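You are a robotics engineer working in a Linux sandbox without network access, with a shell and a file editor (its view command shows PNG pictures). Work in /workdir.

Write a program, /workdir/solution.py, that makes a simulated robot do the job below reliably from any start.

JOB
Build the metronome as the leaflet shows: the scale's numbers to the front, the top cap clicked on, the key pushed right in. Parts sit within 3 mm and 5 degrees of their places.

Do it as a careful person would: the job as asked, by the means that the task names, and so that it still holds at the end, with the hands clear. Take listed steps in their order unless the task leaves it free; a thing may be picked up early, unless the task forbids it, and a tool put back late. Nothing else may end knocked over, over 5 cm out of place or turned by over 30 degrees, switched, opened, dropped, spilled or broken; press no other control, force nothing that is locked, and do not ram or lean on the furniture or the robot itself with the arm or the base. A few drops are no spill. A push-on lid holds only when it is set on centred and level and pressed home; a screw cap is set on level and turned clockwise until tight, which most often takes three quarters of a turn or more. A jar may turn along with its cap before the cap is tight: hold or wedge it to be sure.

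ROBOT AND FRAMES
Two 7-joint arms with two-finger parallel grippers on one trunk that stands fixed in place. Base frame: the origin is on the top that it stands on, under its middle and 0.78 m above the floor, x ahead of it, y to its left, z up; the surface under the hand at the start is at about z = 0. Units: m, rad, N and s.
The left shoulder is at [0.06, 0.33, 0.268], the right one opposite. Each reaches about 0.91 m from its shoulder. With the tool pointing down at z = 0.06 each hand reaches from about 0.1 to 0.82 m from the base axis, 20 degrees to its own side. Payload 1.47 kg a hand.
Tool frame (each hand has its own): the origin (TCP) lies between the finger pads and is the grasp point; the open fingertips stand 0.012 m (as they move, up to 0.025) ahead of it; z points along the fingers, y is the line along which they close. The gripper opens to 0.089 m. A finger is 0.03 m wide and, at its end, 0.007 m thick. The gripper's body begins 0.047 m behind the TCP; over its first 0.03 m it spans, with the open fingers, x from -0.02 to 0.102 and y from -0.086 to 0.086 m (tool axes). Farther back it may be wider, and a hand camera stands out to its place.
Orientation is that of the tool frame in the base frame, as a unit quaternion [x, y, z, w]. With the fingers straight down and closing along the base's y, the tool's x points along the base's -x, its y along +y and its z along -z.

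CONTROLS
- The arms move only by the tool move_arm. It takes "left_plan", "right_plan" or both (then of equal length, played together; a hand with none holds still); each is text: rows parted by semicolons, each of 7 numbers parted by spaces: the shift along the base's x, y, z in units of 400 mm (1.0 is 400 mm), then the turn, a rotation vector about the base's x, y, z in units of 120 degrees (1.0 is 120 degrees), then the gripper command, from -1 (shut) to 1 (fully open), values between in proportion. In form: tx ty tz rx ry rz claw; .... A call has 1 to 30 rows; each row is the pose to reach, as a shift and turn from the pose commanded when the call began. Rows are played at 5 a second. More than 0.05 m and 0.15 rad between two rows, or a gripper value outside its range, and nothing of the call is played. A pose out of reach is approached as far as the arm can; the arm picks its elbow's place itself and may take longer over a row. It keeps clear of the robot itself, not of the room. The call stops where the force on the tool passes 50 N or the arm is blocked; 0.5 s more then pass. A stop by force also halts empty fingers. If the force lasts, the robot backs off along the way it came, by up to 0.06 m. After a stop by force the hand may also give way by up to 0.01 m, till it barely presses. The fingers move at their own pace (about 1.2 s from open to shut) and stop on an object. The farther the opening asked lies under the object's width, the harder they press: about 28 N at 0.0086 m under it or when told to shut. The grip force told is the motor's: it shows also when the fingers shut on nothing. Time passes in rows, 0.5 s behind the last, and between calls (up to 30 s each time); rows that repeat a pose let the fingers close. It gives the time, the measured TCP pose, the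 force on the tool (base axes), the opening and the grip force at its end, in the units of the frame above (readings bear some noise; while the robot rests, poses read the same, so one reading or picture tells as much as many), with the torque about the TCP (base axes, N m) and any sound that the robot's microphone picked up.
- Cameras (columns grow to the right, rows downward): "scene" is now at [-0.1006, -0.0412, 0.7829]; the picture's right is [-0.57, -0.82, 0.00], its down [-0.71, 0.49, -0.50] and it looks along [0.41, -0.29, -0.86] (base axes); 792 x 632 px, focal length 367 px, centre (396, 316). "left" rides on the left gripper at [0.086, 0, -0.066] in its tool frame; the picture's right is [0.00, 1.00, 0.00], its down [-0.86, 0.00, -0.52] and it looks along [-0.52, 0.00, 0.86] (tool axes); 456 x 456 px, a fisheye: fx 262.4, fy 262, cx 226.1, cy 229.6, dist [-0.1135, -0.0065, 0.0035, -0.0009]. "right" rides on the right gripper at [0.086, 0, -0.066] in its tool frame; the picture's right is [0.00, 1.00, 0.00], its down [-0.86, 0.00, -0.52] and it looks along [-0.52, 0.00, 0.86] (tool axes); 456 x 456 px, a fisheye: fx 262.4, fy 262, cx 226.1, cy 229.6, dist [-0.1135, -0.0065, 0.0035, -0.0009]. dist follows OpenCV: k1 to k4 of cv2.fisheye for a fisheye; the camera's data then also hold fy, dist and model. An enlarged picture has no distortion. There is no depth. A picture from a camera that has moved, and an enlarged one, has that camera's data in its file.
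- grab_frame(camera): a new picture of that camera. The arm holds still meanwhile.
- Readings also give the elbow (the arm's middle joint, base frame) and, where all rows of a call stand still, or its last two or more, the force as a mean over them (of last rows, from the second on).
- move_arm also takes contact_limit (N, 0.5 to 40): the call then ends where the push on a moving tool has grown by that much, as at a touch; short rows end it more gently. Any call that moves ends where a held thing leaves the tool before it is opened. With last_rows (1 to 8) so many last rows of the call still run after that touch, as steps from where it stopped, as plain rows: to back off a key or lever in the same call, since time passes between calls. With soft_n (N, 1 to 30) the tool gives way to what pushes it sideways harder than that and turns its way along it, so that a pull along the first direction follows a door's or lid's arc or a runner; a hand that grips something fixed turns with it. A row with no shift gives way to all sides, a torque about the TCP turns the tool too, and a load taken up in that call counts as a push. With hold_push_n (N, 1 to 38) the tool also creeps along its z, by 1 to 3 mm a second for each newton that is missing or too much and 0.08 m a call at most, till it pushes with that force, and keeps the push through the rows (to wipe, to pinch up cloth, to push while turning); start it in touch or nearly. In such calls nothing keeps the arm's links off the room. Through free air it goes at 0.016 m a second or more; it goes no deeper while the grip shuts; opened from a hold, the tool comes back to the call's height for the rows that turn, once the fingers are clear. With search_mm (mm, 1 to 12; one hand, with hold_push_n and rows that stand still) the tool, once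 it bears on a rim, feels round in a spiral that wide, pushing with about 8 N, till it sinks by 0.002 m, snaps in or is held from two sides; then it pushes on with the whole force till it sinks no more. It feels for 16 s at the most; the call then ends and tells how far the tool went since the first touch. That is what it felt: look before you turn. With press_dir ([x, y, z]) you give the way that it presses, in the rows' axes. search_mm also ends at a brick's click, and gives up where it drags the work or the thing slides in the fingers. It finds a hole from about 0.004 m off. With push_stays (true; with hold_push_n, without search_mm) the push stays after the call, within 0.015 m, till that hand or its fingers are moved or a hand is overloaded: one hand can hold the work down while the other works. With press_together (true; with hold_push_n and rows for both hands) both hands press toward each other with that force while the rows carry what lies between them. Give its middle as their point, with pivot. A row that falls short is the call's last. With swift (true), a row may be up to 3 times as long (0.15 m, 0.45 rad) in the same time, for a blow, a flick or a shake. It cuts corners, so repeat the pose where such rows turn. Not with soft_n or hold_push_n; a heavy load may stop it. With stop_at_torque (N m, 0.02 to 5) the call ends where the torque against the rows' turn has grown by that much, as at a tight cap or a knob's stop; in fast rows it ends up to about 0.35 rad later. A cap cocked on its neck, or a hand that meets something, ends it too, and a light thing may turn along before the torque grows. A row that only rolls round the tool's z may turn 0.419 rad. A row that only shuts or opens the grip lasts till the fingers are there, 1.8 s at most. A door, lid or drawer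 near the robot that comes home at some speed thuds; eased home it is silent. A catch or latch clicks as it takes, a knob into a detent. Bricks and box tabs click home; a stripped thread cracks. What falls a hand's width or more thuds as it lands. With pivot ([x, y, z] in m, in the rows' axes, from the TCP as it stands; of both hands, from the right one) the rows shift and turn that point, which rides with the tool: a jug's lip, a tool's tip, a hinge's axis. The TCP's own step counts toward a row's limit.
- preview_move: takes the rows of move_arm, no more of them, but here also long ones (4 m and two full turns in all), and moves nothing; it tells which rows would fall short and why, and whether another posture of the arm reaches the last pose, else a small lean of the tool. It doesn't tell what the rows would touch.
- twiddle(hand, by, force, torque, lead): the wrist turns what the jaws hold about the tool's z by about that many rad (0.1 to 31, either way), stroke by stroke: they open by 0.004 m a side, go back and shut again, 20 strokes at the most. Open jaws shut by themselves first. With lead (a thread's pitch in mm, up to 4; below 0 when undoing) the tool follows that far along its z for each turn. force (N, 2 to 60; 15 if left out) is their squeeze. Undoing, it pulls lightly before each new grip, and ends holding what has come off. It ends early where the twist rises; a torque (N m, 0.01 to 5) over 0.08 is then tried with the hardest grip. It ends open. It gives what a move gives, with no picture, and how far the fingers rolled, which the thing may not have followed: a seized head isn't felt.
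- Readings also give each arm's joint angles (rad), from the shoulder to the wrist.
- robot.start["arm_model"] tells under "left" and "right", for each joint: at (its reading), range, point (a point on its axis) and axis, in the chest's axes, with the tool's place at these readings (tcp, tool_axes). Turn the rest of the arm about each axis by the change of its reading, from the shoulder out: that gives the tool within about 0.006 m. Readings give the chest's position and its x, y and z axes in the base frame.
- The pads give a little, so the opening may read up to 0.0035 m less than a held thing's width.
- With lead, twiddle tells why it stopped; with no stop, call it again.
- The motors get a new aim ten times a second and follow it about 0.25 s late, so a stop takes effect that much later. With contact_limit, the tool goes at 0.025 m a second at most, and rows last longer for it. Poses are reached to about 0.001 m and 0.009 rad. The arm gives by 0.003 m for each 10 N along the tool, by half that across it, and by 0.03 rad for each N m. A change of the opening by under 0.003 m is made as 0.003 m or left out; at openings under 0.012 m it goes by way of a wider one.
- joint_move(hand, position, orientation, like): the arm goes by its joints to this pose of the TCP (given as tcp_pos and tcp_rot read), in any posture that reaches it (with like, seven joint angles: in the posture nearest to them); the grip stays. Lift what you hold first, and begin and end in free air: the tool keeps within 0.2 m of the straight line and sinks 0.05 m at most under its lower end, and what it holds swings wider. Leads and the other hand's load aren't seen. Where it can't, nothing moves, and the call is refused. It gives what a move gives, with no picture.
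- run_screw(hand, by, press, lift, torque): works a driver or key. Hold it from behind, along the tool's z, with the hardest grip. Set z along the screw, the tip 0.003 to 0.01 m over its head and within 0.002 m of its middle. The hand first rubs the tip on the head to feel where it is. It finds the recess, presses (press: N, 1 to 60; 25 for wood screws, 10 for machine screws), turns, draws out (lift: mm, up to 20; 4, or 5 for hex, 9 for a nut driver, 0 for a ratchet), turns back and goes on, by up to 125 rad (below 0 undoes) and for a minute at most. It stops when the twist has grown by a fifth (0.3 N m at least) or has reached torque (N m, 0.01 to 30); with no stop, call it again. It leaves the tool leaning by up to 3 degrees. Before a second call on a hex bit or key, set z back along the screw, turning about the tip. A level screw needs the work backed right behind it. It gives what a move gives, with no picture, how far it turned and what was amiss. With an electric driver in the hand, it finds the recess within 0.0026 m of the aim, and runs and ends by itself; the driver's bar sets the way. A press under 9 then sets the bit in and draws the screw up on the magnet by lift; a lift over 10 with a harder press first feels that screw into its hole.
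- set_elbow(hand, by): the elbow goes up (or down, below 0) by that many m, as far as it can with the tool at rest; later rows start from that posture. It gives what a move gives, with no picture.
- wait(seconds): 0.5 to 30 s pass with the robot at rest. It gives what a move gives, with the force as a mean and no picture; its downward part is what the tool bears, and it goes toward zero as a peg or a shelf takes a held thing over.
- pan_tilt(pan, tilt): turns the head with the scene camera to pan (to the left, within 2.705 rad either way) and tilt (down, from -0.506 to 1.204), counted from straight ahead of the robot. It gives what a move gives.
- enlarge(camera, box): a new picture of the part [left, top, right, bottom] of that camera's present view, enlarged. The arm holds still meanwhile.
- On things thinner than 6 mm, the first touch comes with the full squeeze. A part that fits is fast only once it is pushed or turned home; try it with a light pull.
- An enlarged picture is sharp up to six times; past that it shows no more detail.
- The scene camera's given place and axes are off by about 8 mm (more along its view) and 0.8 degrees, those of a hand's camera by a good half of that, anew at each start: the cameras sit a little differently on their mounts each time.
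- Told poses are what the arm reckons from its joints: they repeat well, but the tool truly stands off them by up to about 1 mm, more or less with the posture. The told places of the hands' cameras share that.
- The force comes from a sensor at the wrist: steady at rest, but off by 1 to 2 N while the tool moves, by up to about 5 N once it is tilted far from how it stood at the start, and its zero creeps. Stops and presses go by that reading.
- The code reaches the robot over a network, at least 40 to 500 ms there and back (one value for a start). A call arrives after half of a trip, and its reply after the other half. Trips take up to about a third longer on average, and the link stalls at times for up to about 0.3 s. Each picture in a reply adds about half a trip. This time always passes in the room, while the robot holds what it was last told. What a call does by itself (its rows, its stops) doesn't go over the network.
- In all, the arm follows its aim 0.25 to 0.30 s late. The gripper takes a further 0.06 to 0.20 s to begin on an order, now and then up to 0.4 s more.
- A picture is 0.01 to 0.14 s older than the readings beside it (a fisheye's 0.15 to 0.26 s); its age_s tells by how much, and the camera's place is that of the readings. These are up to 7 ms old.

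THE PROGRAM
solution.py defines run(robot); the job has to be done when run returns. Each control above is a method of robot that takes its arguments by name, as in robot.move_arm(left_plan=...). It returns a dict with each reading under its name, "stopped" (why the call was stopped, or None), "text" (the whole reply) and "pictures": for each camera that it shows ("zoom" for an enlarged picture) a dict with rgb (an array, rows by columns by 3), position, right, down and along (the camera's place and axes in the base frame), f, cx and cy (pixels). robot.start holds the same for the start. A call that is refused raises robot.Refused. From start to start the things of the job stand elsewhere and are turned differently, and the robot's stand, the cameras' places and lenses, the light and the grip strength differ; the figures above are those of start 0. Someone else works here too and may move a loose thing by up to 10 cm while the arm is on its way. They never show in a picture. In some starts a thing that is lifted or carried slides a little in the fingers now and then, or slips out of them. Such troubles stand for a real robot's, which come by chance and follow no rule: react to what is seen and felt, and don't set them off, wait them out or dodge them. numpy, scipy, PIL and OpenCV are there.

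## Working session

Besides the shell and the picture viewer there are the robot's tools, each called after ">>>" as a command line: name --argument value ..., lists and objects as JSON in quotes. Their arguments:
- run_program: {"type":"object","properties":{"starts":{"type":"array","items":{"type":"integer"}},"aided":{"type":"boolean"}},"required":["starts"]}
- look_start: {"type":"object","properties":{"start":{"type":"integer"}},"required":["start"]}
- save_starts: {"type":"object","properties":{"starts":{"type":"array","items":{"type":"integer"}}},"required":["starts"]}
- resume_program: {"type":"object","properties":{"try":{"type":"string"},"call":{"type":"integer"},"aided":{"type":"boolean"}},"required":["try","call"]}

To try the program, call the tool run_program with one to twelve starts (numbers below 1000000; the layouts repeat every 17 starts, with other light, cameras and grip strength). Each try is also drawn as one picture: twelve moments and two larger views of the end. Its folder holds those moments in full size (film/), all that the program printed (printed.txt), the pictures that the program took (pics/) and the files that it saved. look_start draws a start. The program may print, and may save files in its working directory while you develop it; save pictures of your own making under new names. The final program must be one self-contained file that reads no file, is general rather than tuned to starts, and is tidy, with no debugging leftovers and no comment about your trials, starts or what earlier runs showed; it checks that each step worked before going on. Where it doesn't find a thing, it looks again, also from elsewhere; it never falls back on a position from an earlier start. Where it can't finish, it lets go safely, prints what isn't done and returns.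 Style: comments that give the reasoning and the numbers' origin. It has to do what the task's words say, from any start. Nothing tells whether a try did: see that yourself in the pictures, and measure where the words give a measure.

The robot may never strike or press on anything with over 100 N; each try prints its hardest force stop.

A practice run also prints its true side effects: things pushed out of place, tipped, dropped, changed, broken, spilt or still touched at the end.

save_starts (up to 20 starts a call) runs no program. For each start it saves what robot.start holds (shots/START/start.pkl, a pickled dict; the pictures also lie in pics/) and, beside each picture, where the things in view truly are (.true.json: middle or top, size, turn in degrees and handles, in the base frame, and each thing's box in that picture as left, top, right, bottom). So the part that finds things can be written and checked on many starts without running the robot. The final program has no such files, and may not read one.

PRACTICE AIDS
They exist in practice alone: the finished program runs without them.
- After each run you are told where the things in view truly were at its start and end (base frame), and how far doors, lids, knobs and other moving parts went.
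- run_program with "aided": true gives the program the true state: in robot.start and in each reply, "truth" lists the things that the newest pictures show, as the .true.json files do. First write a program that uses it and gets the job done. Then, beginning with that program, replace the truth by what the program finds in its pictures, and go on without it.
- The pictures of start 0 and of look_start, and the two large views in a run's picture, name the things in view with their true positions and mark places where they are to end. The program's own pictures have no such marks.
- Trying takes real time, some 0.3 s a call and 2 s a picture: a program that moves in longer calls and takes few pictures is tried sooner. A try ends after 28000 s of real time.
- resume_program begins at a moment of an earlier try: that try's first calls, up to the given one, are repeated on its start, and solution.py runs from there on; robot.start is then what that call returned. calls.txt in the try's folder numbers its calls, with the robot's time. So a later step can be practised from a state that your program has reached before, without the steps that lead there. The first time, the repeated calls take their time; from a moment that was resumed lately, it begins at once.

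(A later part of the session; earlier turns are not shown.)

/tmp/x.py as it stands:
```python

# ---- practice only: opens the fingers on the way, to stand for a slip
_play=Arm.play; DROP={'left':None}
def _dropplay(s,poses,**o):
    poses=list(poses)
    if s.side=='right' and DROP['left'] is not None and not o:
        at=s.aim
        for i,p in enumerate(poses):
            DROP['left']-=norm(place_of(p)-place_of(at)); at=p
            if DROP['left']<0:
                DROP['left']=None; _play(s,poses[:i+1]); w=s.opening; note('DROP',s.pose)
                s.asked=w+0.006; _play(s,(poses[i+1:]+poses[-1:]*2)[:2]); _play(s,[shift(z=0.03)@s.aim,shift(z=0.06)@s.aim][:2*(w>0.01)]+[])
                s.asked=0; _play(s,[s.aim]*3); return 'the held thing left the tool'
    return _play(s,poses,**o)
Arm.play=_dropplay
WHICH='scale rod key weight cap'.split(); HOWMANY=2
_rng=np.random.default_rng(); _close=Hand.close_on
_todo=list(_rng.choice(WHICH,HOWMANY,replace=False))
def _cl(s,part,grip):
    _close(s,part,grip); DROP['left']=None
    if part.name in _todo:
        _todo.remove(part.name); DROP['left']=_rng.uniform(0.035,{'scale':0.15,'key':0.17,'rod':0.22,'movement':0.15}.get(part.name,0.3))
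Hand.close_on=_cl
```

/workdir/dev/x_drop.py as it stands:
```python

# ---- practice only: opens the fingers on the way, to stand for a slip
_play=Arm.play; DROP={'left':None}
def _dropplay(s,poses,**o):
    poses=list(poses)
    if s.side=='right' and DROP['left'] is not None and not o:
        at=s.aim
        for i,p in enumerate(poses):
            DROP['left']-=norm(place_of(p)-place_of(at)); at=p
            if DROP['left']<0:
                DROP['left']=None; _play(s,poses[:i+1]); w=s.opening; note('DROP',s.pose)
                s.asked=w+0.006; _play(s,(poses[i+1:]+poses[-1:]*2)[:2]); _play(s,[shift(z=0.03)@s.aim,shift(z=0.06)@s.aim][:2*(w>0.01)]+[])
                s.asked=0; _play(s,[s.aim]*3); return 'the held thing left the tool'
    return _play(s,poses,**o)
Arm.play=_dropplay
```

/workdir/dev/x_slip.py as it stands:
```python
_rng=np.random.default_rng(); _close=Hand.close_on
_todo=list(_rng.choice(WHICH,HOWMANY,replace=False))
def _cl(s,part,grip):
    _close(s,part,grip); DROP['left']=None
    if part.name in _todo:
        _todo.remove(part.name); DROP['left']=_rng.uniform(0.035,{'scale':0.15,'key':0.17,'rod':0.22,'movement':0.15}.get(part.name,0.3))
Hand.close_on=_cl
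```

>>> run_program --starts '[1,2,6,7]' --aided true

```text
start 1: the program ran to its end; ended at 1066 s after 478 calls; force stops 0; side effects: none; picture: runs/033_start1/film.png
truly, at the start (base frame, m): clockwork movement middle [0.219, -0.02, 0.028], turned -85.0 degrees; tempo scale middle [0.309, -0.175, 0.083], turned -90.0 degrees; pendulum rod middle [0.302, -0.103, 0.086], turned -90.0 degrees; sliding weight middle [0.214, -0.165, 0.016], turned 12.0 degrees; pyramid case middle [0.196, -0.472, 0.1], turned 40.0 degrees; winding key middle [0.211, -0.601, 0.022], turned -90.0 degrees; top cap middle [0.296, -0.595, 0.022], turned -90.0 degrees; mug middle [0.588, -0.119, 0.588], turned -95.0 degrees; silver bangle middle [0.28, -0.82, 0.006], turned 0.0 degrees; desk calculator middle [0.594, -0.287, 0.549], turned 3.0 degrees; bench lamp middle [0.501, 0.01, 0.228], turned -90.0 degrees; ultrasonic cleaner start button middle [0.407, -0.72, 0.048], slid to -0.0 (shut 0.0, open 0.003); running medal middle [0.36, -0.83, 0.003], turned 0.0 degrees; denim patch middle [0.263, -0.996, 0.001], its own corners [[0.198, -1.065, 0.001], [0.326, -1.058, 0.005], [0.325, -0.931, 0.001], [0.197, -0.937, 0.001]], 100% lying open; leaflet middle [0.45, -0.31, 0.154], turned -90.0 degrees
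truly, at the end (base frame, m): clockwork movement middle [0.258, -0.309, 0.044], turned -92.0 degrees; tempo scale middle [0.256, -0.308, 0.127], turned -92.0 degrees; pendulum rod middle [0.24, -0.31, 0.115], turned -109.0 degrees; sliding weight middle [0.24, -0.311, 0.135], turned 124.0 degrees; pyramid case middle [0.26, -0.311, 0.116], turned -90.0 degrees; winding key middle [0.254, -0.352, 0.047], turned -92.0 degrees; top cap middle [0.247, -0.311, 0.219], turned -90.0 degrees; ultrasonic cleaner lid middle [0.497, -0.66, 0.124], turned to -0.0 degrees (shut 0.0, open 100.0); ultrasonic cleaner start button middle [0.407, -0.72, 0.048], slid to -0.0 (shut 0.0, open 0.003); ultrasonic cleaner middle [0.478, -0.66, 0.06], turned -90.0 degrees; leaflet middle [0.45, -0.31, 0.154], turned -90.0 degrees; metronome plinth middle [0.26, -0.31, 0.023], turned -90.0 degrees; project board middle [0.259, -0.31, 0.019], turned -90.0 degrees; silver bangle middle [0.28, -0.82, 0.006], turned 0.0 degrees; cell phone middle [0.59, 0.013, 0.545], turned -82.0 degrees; running medal middle [0.36, -0.83, 0.003], turned 0.0 degrees
truly, parts that move: ultrasonic cleaner start button slides from 0 (shut) to 3 (open) mm: -0 at the start, -0 to -0 on the way, -0 at the end; ultrasonic cleaner lid turns from 0 (shut) to 100 (open) degrees: -0 at the start, -0 to -0 on the way, -0 at the end; bench lamp switch slides from 0 (shut) to 2 (open) mm: -0 at the start, -0 to -0 on the way, -0 at the end
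Trying again: the weight slipped out of the fingers.
Trying again: the key slipped out of the fingers.
The metronome is built.

start 2: the program ran to its end; ended at 1060 s after 427 calls; force stops 0; side effects: none; picture: runs/033_start2/film.png
truly, at the start (base frame, m): clockwork movement middle [0.22, -0.066, 0.028], turned 63.0 degrees; tempo scale middle [0.309, -0.225, 0.083], turned -90.0 degrees; pendulum rod middle [0.302, -0.153, 0.086], turned -90.0 degrees; sliding weight middle [0.225, -0.255, 0.016], turned 172.0 degrees; pyramid case middle [0.208, -0.508, 0.1], turned -150.0 degrees; winding key middle [0.211, -0.651, 0.022], turned -90.0 degrees; top cap middle [0.326, -0.65, 0.022], turned -69.0 degrees; mug middle [0.588, -0.169, 0.588], turned -95.0 degrees; silver bangle middle [0.28, -0.87, 0.006], turned 0.0 degrees; bench lamp middle [0.501, -0.04, 0.228], turned -90.0 degrees; ultrasonic cleaner start button middle [0.407, -0.77, 0.048], slid to -0.0 (shut 0.0, open 0.003); desk calculator middle [0.588, -0.333, 0.549], turned 8.0 degrees; running medal middle [0.36, -0.88, 0.003], turned 0.0 degrees
truly, at the end (base frame, m): clockwork movement middle [0.258, -0.359, 0.044], turned -92.0 degrees; tempo scale middle [0.256, -0.358, 0.127], turned -92.0 degrees; pendulum rod middle [0.239, -0.361, 0.115], turned -106.0 degrees; sliding weight middle [0.239, -0.361, 0.135], turned -57.0 degrees; pyramid case middle [0.261, -0.359, 0.116], turned -90.0 degrees; winding key middle [0.254, -0.403, 0.046], turned -91.0 degrees; top cap middle [0.248, -0.359, 0.219], turned 90.0 degrees; ultrasonic cleaner lid middle [0.497, -0.71, 0.124], turned to -0.0 degrees (shut 0.0, open 100.0); ultrasonic cleaner start button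 middle [0.407, -0.77, 0.048], slid to -0.0 (shut 0.0, open 0.003); ultrasonic cleaner middle [0.478, -0.71, 0.06], turned -90.0 degrees; leaflet middle [0.45, -0.36, 0.154], turned -90.0 degrees; metronome plinth middle [0.259, -0.36, 0.023], turned -90.0 degrees; project board middle [0.259, -0.36, 0.019], turned -90.0 degrees; silver bangle middle [0.28, -0.87, 0.006], turned 0.0 degrees; running medal middle [0.36, -0.88, 0.003], turned 0.0 degrees; pencil cup middle [0.6, -0.57, 0.048], turned 0.0 degrees
truly, parts that move: ultrasonic cleaner start button slides from 0 (shut) to 3 (open) mm: -0 at the start, -0 to -0 on the way, -0 at the end; ultrasonic cleaner lid turns from 0 (shut) to 100 (open) degrees: -0 at the start, -0 to -0 on the way, -0 at the end; bench lamp switch slides from 0 (shut) to 2 (open) mm: -0 at the start, -0 to -0 on the way, -0 at the end
Trying again: the weight slipped out of the fingers.
Trying again: the key slipped out of the fingers.
The metronome is built.

start 6: the program ran to its end; ended at 1605 s after 539 calls; force stops 0; side effects: none; picture: runs/033_start6/film.png
truly, at the start (base frame, m): clockwork movement middle [0.233, -0.176, 0.028], turned -55.0 degrees; tempo scale middle [0.309, -0.175, 0.083], turned -90.0 degrees; pendulum rod middle [0.302, -0.103, 0.086], turned -90.0 degrees; sliding weight middle [0.285, -0.066, 0.016], turned 147.0 degrees; pyramid case middle [0.272, -0.485, 0.1], turned -96.0 degrees; winding key middle [0.212, -0.601, 0.022], turned -90.0 degrees; top cap middle [0.294, -0.609, 0.022], turned 99.0 degrees; rechargeable battery middle [0.54, 0.168, 0.547], turned -50.0 degrees; mug middle [0.588, -0.119, 0.588], turned -95.0 degrees; desk calculator seven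 button middle [0.546, -0.265, 0.561], slid to -0.0 (shut 0.0, open 0.003); desk calculator eight button middle [0.572, -0.26, 0.561], slid to -0.0 (shut 0.0, open 0.003); desk calculator four button middle [0.551, -0.29, 0.561], slid to -0.0 (shut 0.0, open 0.003); silver bangle middle [0.28, -0.82, 0.006], turned 0.0 degrees; desk calculator nine button middle [0.597, -0.255, 0.561], slid to -0.0 (shut 0.0, open 0.003); desk calculator middle [0.588, -0.275, 0.549], turned 11.0 degrees; desk calculator five button middle [0.577, -0.285, 0.561], slid to -0.0 (shut 0.0, open 0.003)
truly, at the end (base frame, m): clockwork movement middle [0.258, -0.31, 0.044], turned -90.0 degrees; tempo scale middle [0.337, -0.091, 0.01], turned -7.0 degrees; pendulum rod middle [0.302, -0.103, 0.086], turned -90.0 degrees; sliding weight middle [0.285, -0.066, 0.016], turned 147.0 degrees; pyramid case middle [0.272, -0.485, 0.1], turned -96.0 degrees; winding key middle [0.212, -0.601, 0.022], turned -90.0 degrees; top cap middle [0.294, -0.609, 0.022], turned 99.0 degrees; leaflet middle [0.45, -0.31, 0.154], turned -90.0 degrees; metronome plinth middle [0.26, -0.31, 0.023], turned -90.0 degrees; project board middle [0.259, -0.31, 0.019], turned -90.0 degrees; bench lamp middle [0.501, 0.01, 0.228], turned -90.0 degrees; rechargeable battery middle [0.54, 0.168, 0.547], turned -50.0 degrees; bench lamp switch middle [0.573, -0.037, 0.022], slid to -0.0 (shut 0.0, open 0.002); battery tester middle [0.589, 0.068, 0.563], turned -2.0 degrees; cell phone middle [0.588, 0.044, 0.545], turned -85.0 degrees; coin middle [0.413, 0.214, 0.005], turned -141.0 degrees
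truly, parts that move: desk calculator seven button slides from 0 (shut) to 3 (open) mm: -0 at the start, -0 to -0 on the way, -0 at the end; desk calculator eight button slides from 0 (shut) to 3 (open) mm: -0 at the start, -0 to -0 on the way, -0 at the end; desk calculator four button slides from 0 (shut) to 3 (open) mm: -0 at the start, -0 to -0 on the way, -0 at the end; desk calculator nine button slides from 0 (shut) to 3 (open) mm: -0 at the start, -0 to -0 on the way, -0 at the end; desk calculator five button slides from 0 (shut) to 3 (open) mm: -0 at the start, -0 to -0 on the way, -0 at the end; ultrasonic cleaner start button slides from 0 (shut) to 3 (open) mm: -0 at the start, -0 to -0 on the way, -0 at the end; ultrasonic cleaner lid turns from 0 (shut) to 100 (open) degrees: -0 at the start, -0 to -0 on the way, -0 at the end; desk calculator one button slides from 0 (shut) to 3 (open) mm: -0 at the start, -0 to -0 on the way, -0 at the end
Trying again: the scale slipped out of the fingers.
Trying again: the hand can't get at the scale.
Trying again: the hand can't get at the scale.
Trying again: the hand can't get at the scale.
Trying again: the hand can't get at the scale.
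Trying again: the hand can't get at the scale.
Trying again: the hand can't get at the scale.
Trying again: the hand can't get at the scale.
Trying again: the hand can't get at the scale.
Trying again: the hand can't get at the scale.
Trying again: the hand can't get at the scale.
Trying again: the hand can't get at the scale.
Stopped: the hand can't get at the scale. Not fitted: scale, rod, weight, case, cap, key.

start 7: the program ran to its end; ended at 737 s after 323 calls; force stops 0; side effects: none; picture: runs/033_start7/film.png
truly, at the start (base frame, m): clockwork movement middle [0.22, -0.185, 0.028], turned -82.0 degrees; tempo scale middle [0.309, -0.175, 0.083], turned -90.0 degrees; pendulum rod middle [0.302, -0.103, 0.086], turned -90.0 degrees; sliding weight middle [0.312, -0.214, 0.016], turned -173.0 degrees; pyramid case middle [0.216, -0.479, 0.1], turned 80.0 degrees; winding key middle [0.211, -0.601, 0.022], turned -90.0 degrees; top cap middle [0.296, -0.595, 0.022], turned -90.0 degrees; cell phone middle [0.589, 0.025, 0.545], turned -80.0 degrees; mug middle [0.588, -0.119, 0.588], turned -95.0 degrees; battery tester middle [0.587, 0.049, 0.563], turned 2.0 degrees; rechargeable battery middle [0.562, 0.127, 0.547], turned -75.0 degrees; desk calculator seven button middle [0.546, -0.265, 0.561], slid to -0.0 (shut 0.0, open 0.003); desk calculator eight button middle [0.572, -0.26, 0.561], slid to -0.0 (shut 0.0, open 0.003); desk calculator four button middle [0.551, -0.29, 0.561], slid to -0.0 (shut 0.0, open 0.003); desk calculator nine button middle [0.597, -0.255, 0.561], slid to -0.0 (shut 0.0, open 0.003); desk calculator middle [0.588, -0.275, 0.549], turned 11.0 degrees
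truly, at the end (base frame, m): clockwork movement middle [0.258, -0.308, 0.044], turned -92.0 degrees; tempo scale middle [0.256, -0.308, 0.127], turned -92.0 degrees; pendulum rod middle [0.239, -0.31, 0.115], turned -104.0 degrees; sliding weight middle [0.239, -0.311, 0.135], turned -10.0 degrees; pyramid case middle [0.258, -0.31, 0.116], turned -90.0 degrees; winding key middle [0.255, -0.352, 0.046], turned -91.0 degrees; top cap middle [0.246, -0.31, 0.219], turned -90.0 degrees; ultrasonic cleaner lid middle [0.497, -0.66, 0.124], turned to -0.0 degrees (shut 0.0, open 100.0); rechargeable battery middle [0.562, 0.127, 0.547], turned -75.0 degrees; ultrasonic cleaner start button middle [0.407, -0.72, 0.048], slid to -0.0 (shut 0.0, open 0.003); ultrasonic cleaner middle [0.478, -0.66, 0.06], turned -90.0 degrees; leaflet middle [0.45, -0.31, 0.154], turned -90.0 degrees; metronome plinth middle [0.26, -0.309, 0.023], turned -90.0 degrees; project board middle [0.259, -0.31, 0.019], turned -90.0 degrees; battery tester middle [0.587, 0.049, 0.563], turned 2.0 degrees; battery tester contact spring middle [0.568, 0.02, 0.574], slid to -0.0 (shut 0.0, open 0.002)
truly, parts that move: desk calculator seven button slides from 0 (shut) to 3 (open) mm: -0 at the start, -0 to -0 on the way, -0 at the end; desk calculator eight button slides from 0 (shut) to 3 (open) mm: -0 at the start, -0 to -0 on the way, -0 at the end; desk calculator four button slides from 0 (shut) to 3 (open) mm: -0 at the start, -0 to -0 on the way, -0 at the end; desk calculator nine button slides from 0 (shut) to 3 (open) mm: -0 at the start, -0 to -0 on the way, -0 at the end; ultrasonic cleaner start button slides from 0 (shut) to 3 (open) mm: -0 at the start, -0 to -0 on the way, -0 at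 the end; ultrasonic cleaner lid turns from 0 (shut) to 100 (open) degrees: -0 at the start, -0 to -0 on the way, -0 at the end; desk calculator one button slides from 0 (shut) to 3 (open) mm: -0 at the start, -0 to -0 on the way, -0 at the end; desk calculator clear button slides from 0 (shut) to 3 (open) mm: -0 at the start, -0 to -0 on the way, -0 at the end
Trying again: the key slipped out of the fingers.
The metronome is built.
```

```bash
cd /workdir && ls && wc -l src/*.py && cat dev/n.sh dev/build.sh dev/slip.sh
```

```text
dev
pics
runs
shots
solution.py
src
src_016
src_019
src_022
src_023
src_027
src_030
start0
  107 src/a_geom.py
  108 src/b_arm.py
  103 src/c_shape.py
  322 src/d_parts.py
  259 src/e_vision.py
   54 src/f_camera.py
  314 src/g_bench.py
  307 src/h_eyes.py
  390 src/j_job.py
 1964 total
# usage: n.sh run [from-pattern]
sed -n "/${2:-.}/,\$p" /workdir/runs/$1/notes.txt | grep -v 'force on the tool changed' | cut -c1-220
cd /workdir; cat src/[a-z]_*.py $1 dev/logger.py > solution.py; python -c "import solution"
# usage: slip.sh "scale rod" howmany
cd /workdir; (cat dev/x_drop.py; echo "WHICH='$1'.split(); HOWMANY=$2"; cat dev/x_slip.py) > /tmp/x.py; sh dev/build.sh /tmp/x.py
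```

```bash
cd /workdir && cat src/a_geom.py src/b_arm.py src/c_shape.py src/d_parts.py
```

```text
"""Builds the metronome in the leaflet's order with the right arm.

Every part is described by its edges. The hand camera is first calibrated on
the plinth; after that a part is found by fitting its edges to pictures, is
looked at again in the fingers, and is steered onto its seat by what one and
the same picture shows of both. It is lowered under a force limit, and its
place is measured once more after the hand has let go.

Poses are 4 x 4 matrices in the base frame; units are m, rad and N.
"""
from functools import lru_cache

import cv2
import numpy as np
from scipy.optimize import least_squares
from scipy.spatial import ConvexHull
from scipy.spatial.distance import cdist
from scipy.spatial.transform import Rotation

MM = 0.001
DEG = np.pi / 180
inv = np.linalg.inv
norm = np.linalg.norm


class Trouble(Exception):
    """A step did not go as it should; it may be tried again."""


# ------------------------------------------------------------------ geometry

def shift(x=0.0, y=0.0, z=0.0):
    pose = np.eye(4)
    pose[:3, 3] = x, y, z
    return pose


def turn(x=0.0, y=0.0, z=0.0):
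    """The pose that turns by the rotation vector (x, y, z)."""
    pose = np.eye(4)
    pose[:3, :3] = cv2.Rodrigues(np.array([x, y, z], float))[0]
    return pose


def headings(degrees):
    return [turn(z=yaw * DEG) for yaw in degrees]


def turn_about(point, yaw):
    return shift(*point) @ turn(z=yaw) @ shift(*-point)


def nudge(six):
    """The pose for three shifts and three turns."""
    pose = turn(*six[3:])
    pose[:3, 3] = six[:3]
    return pose


def place_of(pose):
    return pose[:3, 3].copy()


def turn_of(pose):
    return Rotation.from_matrix(pose[:3, :3]).as_rotvec()


def moved_to(pose, place):
    pose = pose.copy()
    pose[:3, 3] = place
    return pose


def at_height(pose, z):
    return moved_to(pose, (pose[0, 3], pose[1, 3], z))


def apply(pose, points):
    return np.asarray(points) @ pose[:3, :3].T + pose[:3, 3]


def unit(vectors):
    return vectors / np.maximum(norm(vectors, axis=-1, keepdims=True), 1e-12)


def wrap(angle, period=2 * np.pi, middle=0.0):
    """The angle, changed by whole periods to lie nearest to middle."""
    return (angle - middle + period / 2) % period - period / 2 + middle


def yaw_of(pose):
    """Heading of the x axis, read off the y axis, which a lean leaves level."""
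    side = np.sign(pose[2, 2])
    return np.arctan2(-side * pose[0, 1], side * pose[1, 1])


def tilt_of(pose):
    return np.arccos(np.clip(pose[2, 2], -1, 1))


def hand_pose(place, yaw, lean=0.0):
    """Fingers down, with the camera on the side that yaw points to.

    A lean above zero tips the fingers toward the camera's side, so that the
    camera looks more steeply down.
    """
    return shift(*place) @ turn(z=yaw) @ turn(x=np.pi) @ turn(y=lean)


# ----------------------------------------------------------------------- arm

FULL_OPENING = 0.089
ROW_SHIFT, ROW_TURN = 0.4, 120 * DEG        # the units of a row


def finger_reach(opening):
    """How far the fingertips stand ahead of the TCP at this opening.

    The fingers swing on 55 mm links, which stand straight at an opening of
    18 mm: that gives the stated 12 mm when open and 25 mm at the most.
    """
    return np.sqrt(0.055 ** 2 - (opening / 2 - 0.009) ** 2) - 0.030


def rows_between(start, goal, step=0.035, swing=0.0):
    """Evenly spaced poses up to goal. swing tells about how far the yaw changes."""
    swing = wrap(yaw_of(goal) - yaw_of(start), middle=swing)
    tip = turn_of(inv(turn(z=swing) @ start) @ goal)
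    way = place_of(goal) - place_of(start)
    # A row may turn by 0.15 rad at the most.
    count = int(np.ceil(max(norm(way) / step, (abs(swing) + norm(tip)) / 0.14, 1)))
    return [moved_to(turn(z=swing * share) @ start @ turn(*tip * share),
                     place_of(start) + way * share)
            for share in np.arange(1, count + 1) / count]


class Arm:
    """One arm: turns absolute poses into rows and keeps the last readings."""

    def __init__(self, robot, side):
        self.robot, self.side = robot, side
        self.model = robot.start["arm_model"][side]
        self.heard = ""
        self.read(robot.start)
        self.aim = self.pose
        self.asked = FULL_OPENING

    def read(self, reply):
        self.reply = reply
        self.heard += reply.get("heard") or ""
        self.pose = shift(*reply[self.side + "_tcp_pos"])
        self.pose[:3, :3] = Rotation.from_quat(reply[self.side + "_tcp_rot"]).as_matrix()
        self.force = np.array(reply[self.side + "_force"])
        self.opening = reply[self.side + "_opening"]
        self.joints = np.array(reply[self.side + "_joint angles"])

    def wound_yaw(self):
        """The hand's yaw, counted on past a half turn as the wrist is wound.

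        With the last joint at zero the camera faces away from the shoulder.
        """
        outward = place_of(self.pose) - self.model["point"][0]
        middle = np.arctan2(outward[1], outward[0]) + self.model["axis"][6][2] * self.joints[6]
        return wrap(yaw_of(self.aim), middle=middle)

    def play(self, poses, **options):
        """Plays the poses as rows. Returns why they stopped, or None."""
        poses = list(poses)
        while poses:
            rows, last = [], None
            while poses and len(rows) < 30:
                spin = turn_of(poses[0] @ inv(self.aim))
                if norm(spin) > 2.9:        # a rotation vector flips at a half turn
                    break
                last = poses.pop(0)
                step = place_of(last) - place_of(self.aim)
                row = [*step / ROW_SHIFT, *spin / ROW_TURN, 2 * self.asked / FULL_OPENING - 1]
                rows.append(" ".join("%.6f" % number for number in row))
            try:
                self.read(self.robot.move_arm(**{self.side + "_plan": "; ".join(rows)}, **options))
            except self.robot.Refused as refusal:
                return "refused: %s" % refusal
            # Well past the stated accuracy and the arm's give under the present force.
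            slack = 5 * MM + 0.6 * MM * norm(self.force)
            short = ("out of reach" in self.reply["text"]
                     or norm(place_of(last) - place_of(self.pose)) > slack)
            if "lies on the row's line" in (self.reply["stopped"] or ""):
                way = unit(place_of(last) - place_of(self.aim))
                self.aim = shift(*way * (way @ (place_of(self.pose) - place_of(last)))) @ last
                return self.reply["stopped"]
            if self.reply["stopped"] or short:
                self.aim = self.pose
                return self.reply["stopped"] or "fell short"
            self.aim = last
        return None

    def move(self, goal, step=0.035, rest=0, **options):
        """Goes straight to goal and stays there for rest rows."""
        return self.play(rows_between(self.aim, goal, step) + [goal] * rest, **options)

    def trim(self):
        """In free air, takes the aim half way to the measured pose.

        Rows count from the robot's own aim, which a stop changes by an untold mm or two.
        """
        off = inv(self.aim) @ self.pose
        self.aim = self.aim @ nudge(np.r_[place_of(off), turn_of(off)] / 2)

    def set_opening(self, opening):
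        """Sets the opening that the next rows ask for."""
        self.asked = min(opening, FULL_OPENING)

    def grip(self, opening):
        self.set_opening(opening)
        return self.play([self.aim] * 3)


# -------------------------------------------------------------------- shapes

def rectangle(xs, ys, z):
    return [(xs[0], ys[0], z), (xs[1], ys[0], z), (xs[1], ys[1], z), (xs[0], ys[1], z)]


class Shape:
    """A thing's edges, as points with tangents, and the solids that hide them.

    It is built in mm and kept in m.
    """

    def __init__(self, spacing=2.0):
        self.spacing = spacing
        self.edges, self.barrels, self.solids, self.bounds = [], [], [], []
        self.corners = np.zeros((0, 3))

    def line(self, start, end):
        start, end = np.array(start, float), np.array(end, float)
        # A long edge errs as a whole, so it must not outweigh the short ones by much.
        count = int(np.clip(norm(end - start) / self.spacing, 8, 22))
        points = np.linspace(start, end, count + 2)[1:-1]
        self.edges.append(np.c_[points * MM, np.tile(unit(end - start), (len(points), 1))])
        return self

    def loop(self, corners):
        for index, corner in enumerate(corners):
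            self.line(corners[index - 1], corner)
        return self

    def circle(self, centre, radius, axis):
        first = unit(np.cross(axis, np.roll(axis, 1)))
        angles = np.linspace(0, 2 * np.pi, max(int(7 * radius / self.spacing), 20), endpoint=False)
        spokes = np.outer(np.cos(angles), first) + np.outer(np.sin(angles), np.cross(axis, first))
        return np.c_[(centre + radius * spokes) * MM, np.cross(axis, spokes)]

    def ring(self, centre, radius):
        self.edges.append(self.circle(centre, radius, (0, 0, 1)))
        return self

    def solid(self, corners):
        corners = np.array(corners) * MM
        self.corners = np.vstack([self.corners, corners])
        self.bounds.append((corners.min(axis=0), corners.max(axis=0)))
        self.solids.append(np.unique(ConvexHull(corners).equations.round(7), axis=0))
        return self

    def frustum(self, foot, top, with_foot=False):
        for low, high in zip(foot, top):
            self.line(low, high)
        if with_foot:
            self.loop(foot)
        return self.loop(top).solid(foot + top)

    def block(self, xs, ys, zs, with_foot=False):
        return self.frustum(rectangle(xs, ys, zs[0]), rectangle(xs, ys, zs[1]), with_foot)

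    def screen(self, xs, ys, zs):
        """A block that only hides."""
        return self.solid(rectangle(xs, ys, zs[0]) + rectangle(xs, ys, zs[1]))

    def barrel(self, start, end, radius):
        """A cylinder; its two outlines depend on where it is seen from."""
        axis = self.line(start, end).edges.pop()
        self.barrels.append((axis, radius * MM))
        rims = [self.circle(centre, radius, axis[0, 3:])[:, :3] for centre in (start, end)]
        return self.solid(np.vstack(rims) / MM)

    def hides(self, points, eye):
        """Which points a solid hides from the eye (both in the shape's frame)."""
        hidden = np.zeros(len(points), bool)
        for planes in self.solids:
            # The solid is shrunk a little, so that it does not hide its own edges.
            outside = points @ planes[:, :3].T + planes[:, 3] + 0.15 * MM
            rate = (eye - points) @ planes[:, :3].T + 1e-12
            crossing = -outside / rate
            enter = np.where(rate < 0, crossing, 0).max(axis=1)
            leave = np.where(rate > 0, crossing, 1).min(axis=1)
            hidden |= np.maximum(enter, 0) < np.minimum(leave, 1)
        return hidden

    def outline(self, eye):
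        """The edge points that the eye sees, each with its tangent."""
        edges = list(self.edges)
        for axis, radius in self.barrels:
            aside = np.c_[radius * unit(np.cross(axis[:, 3:], eye - axis[:, :3])), 0 * axis[:, 3:]]
            edges += [axis + aside, axis - aside]
        edges = np.vstack(edges)
        return edges[~self.hides(edges[:, :3], eye)]

    def points(self):
        edges = self.edges + [axis for axis, _ in self.barrels]
        return np.vstack([self.corners] + [edge[:, :3] for edge in edges])

    def gap(self, points, enough):
        """How far the nearest of the points is from the shape, up to enough."""
        for planes, (low, high) in zip(self.solids, self.bounds):
            near = points[((points > low - enough) & (points < high + enough)).all(axis=1)]
            if len(near):
                enough = min(enough, (planes[:, :3] @ near.T + planes[:, 3:]).max(axis=0).min())
        return enough


# The kit's measures, in mm, come from calibrated close-ups of the parts. Each
# part's frame has its origin under its middle (the key's on its axis) and is
# turned as in the finished metronome: x to the back, y to the left, z up. The
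# board's frame is the plinth's, on top of the mat.

def plinth_shape():
    shape = Shape(3.0).block((-59.8, 59.8), (-59.8, 59.8), (0.5, 15.9), with_foot=True)
    for y in (-1, 1):
        shape.ring((14, 16 * y, 30), 1.7).barrel((14, 16 * y, 16), (14, 16 * y, 28), 3)
        for x in (-1, 1):
            shape.loop(rectangle((39 * x, 45 * x), (39 * y, 45 * y), 21))
            shape.screen((39 * x, 45 * x), (39 * y, 45 * y), (16, 21))
    for x in (-83.5, 83.5):                 # the mat's borders beside the plinth
        shape.line((x, -110, 0), (x, 110, 0))
    return shape


def movement_shape():
    shape = Shape().block((-26, 26), (-24, 24), (0, 13.9))
    shape.block((-10, 6), (-24, 24), (14, 27.9)).block((-10, 6), (-12.9, 12.9), (28, 39.9))
    shape.loop(rectangle((-4.5, 0.4), (-9.6, 9.6), 40))
    shape.ring((16, -16, 13.9), 3.5).ring((16, 16, 13.9), 3.5)
    shape.ring((-18, 0, 39.7), 6).ring((-18, 0, 39.7), 2.6)
    return shape.barrel((-18, 0, 14), (-18, 0, 39.5), 6)


def scale_shape():
    return Shape().block((-1.9, 1.9), (-8.9, 8.9), (0.1, 149.9), with_foot=True)


def rod_shape():
    shape = Shape(1.0).barrel((0, 0, 0), (0, 0, 85), 2.2).barrel((0, 0, 89), (0, 0, 153), 2.2)
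    shape.barrel((0, 0, 85), (0, 0, 89), 5).ring((0, 0, 85.1), 5).ring((0, 0, 89), 5)
    return shape.ring((0, 0, 155), 1).ring((0, 0, 2), 2.2)


def weight_shape():
    shape = Shape().barrel((0, 0, 0), (0, 0, 16), 10.4)
    return shape.ring((0, 0, 16), 10.3).ring((0, 0, 15.9), 2.9).ring((0, 0, 0), 10.3)


def case_shape():
    foot, top = rectangle((-54, 54), (-54, 54), 0), rectangle((-37.3, 11.3), (-24, 24), 184)
    shape = Shape(4.0).frustum(foot, top, with_foot=True)
    shape.loop(rectangle((-31.3, 5.3), (-18.1, 18.1), 184))
    shape.loop([(-50.8, 42.2, 36), (-50.8, -42.2, 36), (-38.1, -19.3, 176), (-38.1, 19.3, 176)])
    return shape.loop([(-11, -49.2, 30), (3, -49.2, 30), (3, -51.4, 16), (-11, -51.4, 16)])


def cap_shape():
    shape = Shape().block((-26, 26), (-25.7, 25.7), (3.6, 10.2), with_foot=True)
    shape.block((-17.6, 17.6), (-17.6, 17.6), (3.4, 0))
    shape.screen((-4.5, 4.5), (-4.5, 4.5), (10.2, 27))
    return shape.ring((0, 0, 24.5), 8.7).barrel((0, 0, 20), (0, 0, 24.5), 8.7)


def key_shape():
    shape = Shape().block((-1.8, 1.8), (-36, -19), (-11.8, 11.8), with_foot=True)
    return shape.barrel((0, -19, 0), (0, 34, 0), 2.5).line((-1, 36, 0), (1, 36, 0))


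def slot_shape():
    """The scale's holder."""
    return Shape().block((-11.3, 11.3), (-16, 16), (0, 20)).loop(rectangle((-2.5, 2.5), (-9.7, 9.7), 20))


def socket_shape():
    """The rod's holder."""
    return Shape().barrel((0, 0, 0), (0, 0, 30), 11).ring((0, 0, 30), 10.9).ring((0, 0, 29.9), 3)


def fittings_shape():
    """What is fixed on the board besides the plinth: the parts' holders."""
    shape = Shape().screen((36, 58), (118.6, 150.6), (0, 20))
    shape.barrel((41, 204, 0), (41, 204, 31), 11)
    for x in (-54.3, -41.7):
        for y in (-295.5, -267.5):
            shape.screen((x - 3, x + 3), (y - 3, y + 3), (0, 15))
    return shape


def surroundings_shape():
    """Where the hand may not go, in the board's frame."""
    # The leaflet leans back from just behind the board.
    shape = Shape().solid(rectangle((90, 300), (-215, 215), -8) + rectangle((90, 300), (-215, 215), 48)
                          + rectangle((280, 300), (-215, 215), 305))
    # Other gear stands behind the board, under a shelf.
    shape.screen((125, 500), (-700, 700), (-8, 125)).screen((235, 500), (-700, 700), (-8, 800))
    # The left hand watches from high off the board's left end.
    shape.screen((-130, 80), (470, 800), (400, 800))
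    # A lamp's shade hangs over the board's left end.
    return shape.barrel((131, 320, 295), (131, 320, 460), 78)


def hand_shape(opening):
    """What the gripper hides of a picture, in the tool's frame."""
    shape = Shape().screen((-30, 30), (-70, 70), (-100, -43))
    half, tip = opening / 2 / MM, finger_reach(opening) / MM
    for side in (-1, 1):
        inner = side * (half - 0.8)
        shape.screen((-16, 16), (inner, side * (half + 8)), (tip - 20, tip + 1))
        shape.screen((-16, 16), (inner, side * (half + 14)), (tip - 45, tip - 6))
        shape.screen((-16, 16), (inner, side * (half + 40)), (-50, tip - 36))
    return shape


@lru_cache(maxsize=64)
def hand_skin(opening):
    """Points on the hand's surface, in the tool's frame, for keeping it clear."""
    half, tip = opening / 2 / MM, finger_reach(opening) / MM
    boxes = [((-26, 26), (-60, 60), (-80, -47), 7),         # body
             ((-37, 37), (-63, 63), (-150, -80), 8),
             ((-58, -33), (-18, 18), (-125, -75), 8),       # cable socket
             ((70, 103), (-17, 17), (-86, -48), 7),         # camera
             ((37, 80), (-6, 6), (-120, -75), 8)]           # its bracket
    for side in (-1, 1):
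        boxes += [((-15, 15), (side * half, side * (half + 7)), (tip - 10, tip), 4),
                  ((-15, 15), (side * half, side * (half + 12)), (tip - 36, tip - 10), 5),
                  ((-16, 16), (side * half, side * (half + 24)), (tip - 55, tip - 36), 7),
                  ((-16, 16), (side * half, side * (half + 43)), (-77, tip - 55), 7)]
    points = [[(42 * np.cos(angle), 42 * np.sin(angle), z)  # wrist
               for angle in np.arange(0, 360, 20) * DEG for z in range(-290, -150, 15)]]
    for *spans, spacing in boxes:
        axes = [np.linspace(a, b, int(np.ceil(abs(b - a) / spacing)) + 1) for a, b in spans]
        grid = np.stack(np.meshgrid(*axes), axis=-1).reshape(-1, 3)
        points.append(grid[(grid[:, :, None] == np.array(spans)).any(axis=(1, 2))])
    return np.vstack(points) * MM


class Grip:
    """A way to hold a part: the tool's pose in its frame, and the width there.

    The fingertips reach to the point tips, with their middle aside of it by
    slide along the tool's x. They open by spare more than the width, and enough
    for a thin part to lean. A makeshift grip only takes the part to a better
    place; a low one goes down to what it lies on; a roll turns the grip about the
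    part's y. Lengths in mm, angles in degrees.
    """

    def __init__(self, tips, width, yaw, lean, slide, spare=8, makeshift=False, low=False, roll=0):
        self.width, self.kind = width * MM, (tips, lean, slide)
        self.opening = max(width + spare, 22) * MM
        self.makeshift, self.low, self.roll, self.rank = makeshift, low, roll * DEG, 0
        self.pose = (turn(y=self.roll) @ hand_pose(np.array(tips) * MM, yaw * DEG, lean * DEG)
                     @ shift(x=slide * MM, z=-finger_reach(self.width)))


def grips_at(tips, width, yaws, leans=(0,), slides=(0,), **options):
    return [Grip(tips, width, yaw, lean, slide, **options)
            for lean in leans for slide in slides for yaw in yaws]


def side_grips(z, past, width, yaws, leans, low=False):
    """Makeshift grips for a part that has fallen over: at height z, so far past its axis.

    A leaning hand reaches a thin part on the mat with the fingers' corners alone.
    """
    return [Grip((side * past * np.cos(yaw * DEG), side * past * np.sin(yaw * DEG), z), width, yaw,
                 side * lean, -15 * side * np.sign(90 - lean) * low, makeshift=True, low=low)
            for lean in leans for side in (-1, 1) for yaw in yaws]


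def stick_grips(width, yaws):
    """Side grips on the scale or the rod. The first ones, which lean along it, can stand it up."""
    return [grip for z, leans in ((138, (45, 35, 28, 25)), (120, (45,)), (135, (90,)), (110, (90, 70)),
                                  (65, (90, 70, 110)), (35, (90, 135)), (12, (90, 135, 152, 155)))
            for past, low in ((6, False), (2, True)) for grip in side_grips(z, past, width, yaws, leans, low)]


def spins(count):
    return headings(np.arange(count) * 360 / count)


def flips(z):
    """No turn, and the half turn end over end at height z."""
    return [np.eye(4), shift(z=2 * z * MM) @ turn(y=np.pi)]


class Part:
    """One part of the kit and what is known of where it is. Lengths in mm, angles in degrees.

    base: the part that it goes on; seat: its place in that part's frame.
    way, depth: the direction in which it goes in, and how far from the mouth.
    nose: its point that meets the mouth first; hover: how far off it is lined up, and at what yaw.
    grips: the ways to hold it, the surest first.
    play: how its pose may differ from the seat (three shifts, three turns).
    twins: the turns that leave it the same; look_alikes: those that only a close look tells apart.
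    rests: the turns about x and y in which it may come to lie after a fall.
    holder: its place on the board, if it comes in a holder; holder_shape: that holder's edges.
    sides: the two yaws from which it is checked.
    """

    def __init__(self, name, shape, base=None, seat=(0, 0, 0), depth=0, grips=(),
                 hover=(0, 0, 10, 0), way=(0, 0, -1), nose=(0, 0, 0), play=(1.5, 1.5, 0.3, 0.2, 0.2, 1),
                 twins=spins(1), look_alikes=spins(1), rests=((0, 0),), holder=None, holder_shape=None,
                 sides=(-115, 120)):
        self.name, self.shape, self.base = name, shape, base
        self.seat = shift(*np.array(seat) * MM)
        self.way, self.depth = np.array(way), depth * MM
        self.nose, self.hover = np.array(nose) * MM, shift(*np.array(hover[:3]) * MM) @ turn(z=hover[3] * DEG)
        self.slim = name in ("scale", "rod", "weight")      # measured from the side as well
        self.grips, self.play, self.sides = grips, play, sides
        for index, grip in enumerate(grips):
            grip.rank = np.log1p(sum(other.kind != grip.kind for other in grips[:index]))
        self.twins, self.look_alikes = twins, look_alikes
        self.holder, self.holder_shape = holder and shift(*np.array(holder) * MM), holder_shape
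        self.middle = (shape.corners.min(axis=0) + shape.corners.max(axis=0)) / 2
        self.size = np.ptp(shape.corners, axis=0).max()
        self.rests = [self.resting(turn(x * DEG, y * DEG)) for x, y in rests]
        self.pose = None
        self.last_held = None   # its pose before it slipped or was laid down
        self.astray = False     # whether it lies otherwise than upright on the mat, in its holder or its seat
        self.tumbled = False    # whether it ever did
        self.roll = 0.0         # how far it is turned on its seat: the key may go in with its wing flat
        self.doubts = 0         # how often a close look did not find it
        self.fitted, self.tries, self.presses = base is None, 0, 0

    def resting(self, spin):
        """Its pose when it lies turned like that on a level surface, with its middle over the origin."""
        return shift(*-apply(spin, self.middle)[:2], -apply(spin, self.shape.corners)[:, 2].min()) @ spin

    def stances(self):
        """All its rests at all headings, in steps that move its ends by 2.5 mm."""
        return [heading @ rest for rest in self.rests for heading in spins(max(int(1.25 * self.size / MM), 36))]

    def goal(self, short=0.0, roll=None):
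        """Its pose when it is that far short of its seat."""
        return (self.base.pose @ self.seat @ shift(*-short * self.way)
                @ turn(y=self.roll if roll is None else roll))

    def next_roll(self):
        """The hand can turn the seated key by 45 degrees at a time."""
        return min(self.roll + 45 * DEG, 0.0)

    def ideal(self):
        """Its pose on the plinth, if no seat under it had any play."""
        return self.base.ideal() @ self.seat if self.base else self.pose

    def corners(self):
        return apply(self.pose, self.shape.corners)

    def off_centre(self):
        """How far its middle is to the back and to the left of the ideal."""
        return (apply(inv(self.ideal()) @ self.pose, self.middle) - self.middle)[:2]

    def left_to_go(self):
        return (self.nose - apply(inv(self.goal()) @ self.pose, self.nose)) @ self.way

    def misfit(self, point):
        """How far the part is off its seat: the distance at a point of it, and the angle."""
        off = inv(self.goal()) @ self.pose
        return norm(apply(off, point) - point), min(norm(turn_of(off @ twin)) for twin in self.twins)

    def at_seat(self):
        """Whether it is past the mouth of its seat, so that it only needs pressing or setting right."""
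        distance, angle = self.misfit(self.nose)
        return distance < np.clip(self.depth - 4 * MM, 3 * MM, 12 * MM) and angle < 10 * DEG

    def in_place(self):
        """The job's 3 mm and 5 degrees, less the error of measuring them."""
        distance, angle = self.misfit(self.nose if self.name == "rod" else self.middle)
        if self.name == "key":              # its hole holds it sideways
            distance = self.left_to_go()
        return distance < 2.6 * MM and angle < 4.5 * DEG and not self.roll


def make_kit():
    """The parts in the leaflet's order."""
    plinth = Part("plinth", plinth_shape())
    movement = Part(
        "movement", movement_shape(), plinth, seat=(-2, 0, 16), depth=14, nose=(16, 0, 0),
        rests=((0, 0), (90, 0), (-90, 0), (0, -93), (0, 128)),
        grips=grips_at((-2, 0, 9), 48, (0, 180), (-6, 6, -15, 15, -25, 25))
        + grips_at((-9, 0, 20), 30, (-90, 90), (0, -6, -12, 12))
        + grips_at((-2, 0, 31), 26, (0, 180), (0, -6, 6), (0, -7, 7))
        + grips_at((0, 0, 6), 52, (-90, 90), (0, -6, -12, 12), (0, -9, 9))
        + side_grips(7, -5, 52, (-90, 90), (70, 85)) + side_grips(9, -3, 48, (0, 180), (70, 85)))
    scale = Part(
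        "scale", scale_shape(), movement, seat=(-2, 0, 28), depth=12, hover=(0, 0, 22, -45),
        play=(1.5, 1.5, 0.3, 2, 2, 2), rests=((0, 90), (90, 0)),
        holder=(47, 134.5, 0), holder_shape=slot_shape(),
        grips=grips_at((0, 0, 112), 4, (-90, 90), spare=28) + grips_at((0, 0, 125), 18, (0,), slides=(9,))
        + stick_grips(18, (0, 180)) + stick_grips(4, (-90, 90)))
    rod = Part(
        "rod", rod_shape(), movement, seat=(-18, 0, 14), depth=26, hover=(0, 22, 10, 0),
        play=(0.8, 0.8, 0.3, 2, 2, 0), twins=spins(24), look_alikes=flips(77.5), rests=((0, 90),),
        holder=(41.5, 204.6, 0), holder_shape=socket_shape(),
        grips=grips_at((0, 0, 114), 4.5, (0,), slides=(-7, -10)) + stick_grips(4.5, (0,)))
    weight = Part(
        "weight", weight_shape(), rod, seat=(0, 0, 89), depth=66, hover=(0, 0, 25, 0),
        twins=[flip @ spin for flip in flips(8) for spin in spins(24)], rests=((0, 0), (0, 90)),
        grips=grips_at((0, 0, 8), 21, (0,), (0, 8, 16), (-7,))
        + grips_at((0, 0, 10), 21, (0,), (0, -15, 15, -30, 30), (0, -7, 7))
        + grips_at((0, 0, 12.3), 21, (0,), spare=3.5, makeshift=True)
        + grips_at((0, 0, 14), 21, (0,), (-45, 45), makeshift=True) + side_grips(12, 3, 21, (0,), (75,)))
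    case = Part(
        "case", case_shape(), plinth, seat=(0, 0, 16), depth=5, hover=(0, 0, 183, 0),
        play=(2, 2, 0.3, 0.2, 0.2, 2),
        grips=grips_at((-7, 0, 163), 55, (0, 180), (0, -10, 10)))
    cap = Part(
        "cap", cap_shape(), case, seat=(-13, 0, 181), depth=3, hover=(0, 0, 25, 0),
        twins=spins(2), look_alikes=headings((0, 90)), rests=((0, 0), (0, 140), (0, 180)),
        grips=grips_at((0, 0, 13), 18, range(-180, 180, 15))
        + grips_at((0, 0, 17), 18, range(-180, 180, 15), (-20, 20))
        + side_grips(9, 3, 52, (0, 90), (90, 100)) + side_grips(12, 3, 52, (0, 90), (140, 160, 180)))
    key = Part(
        "key", key_shape(), plinth, seat=(-4.2, -43, 39), depth=16, hover=(0, -40, 0, 0),
        way=(0, 1, 0), nose=(0, 36, 0), play=(1.5, 3, 0.5, 1, 5, 2), sides=(-70, -130),
        twins=[np.eye(4), turn(y=np.pi)], rests=((0, -90), (0, 0)), holder=(-48.6, -290.6, 14),
        grips=grips_at((0, -25, 1), 4, (90,), (45,))
        + grips_at((0, -32, -2), 24, (90,), (45,), (15,), low=True, roll=90)
        + grips_at((0, -27, -2), 24, (-90, 90), (0,), (0, -10, 10), makeshift=True, low=True, roll=90)
        + grips_at((0, -27, 2), 4, (-90, 90), makeshift=True)
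        + [grip for roll in (90, 0) for grip in grips_at(
            (0, 18, -2.5), 5, (-90, 90), (0,), (-18, 0, 18), makeshift=True, low=True, roll=roll)])
    return [plinth, movement, scale, rod, weight, case, cap, key]


BOARD_TOP = 8 * MM
BOARD_HALF = (87.5 * MM, 350 * MM)
```

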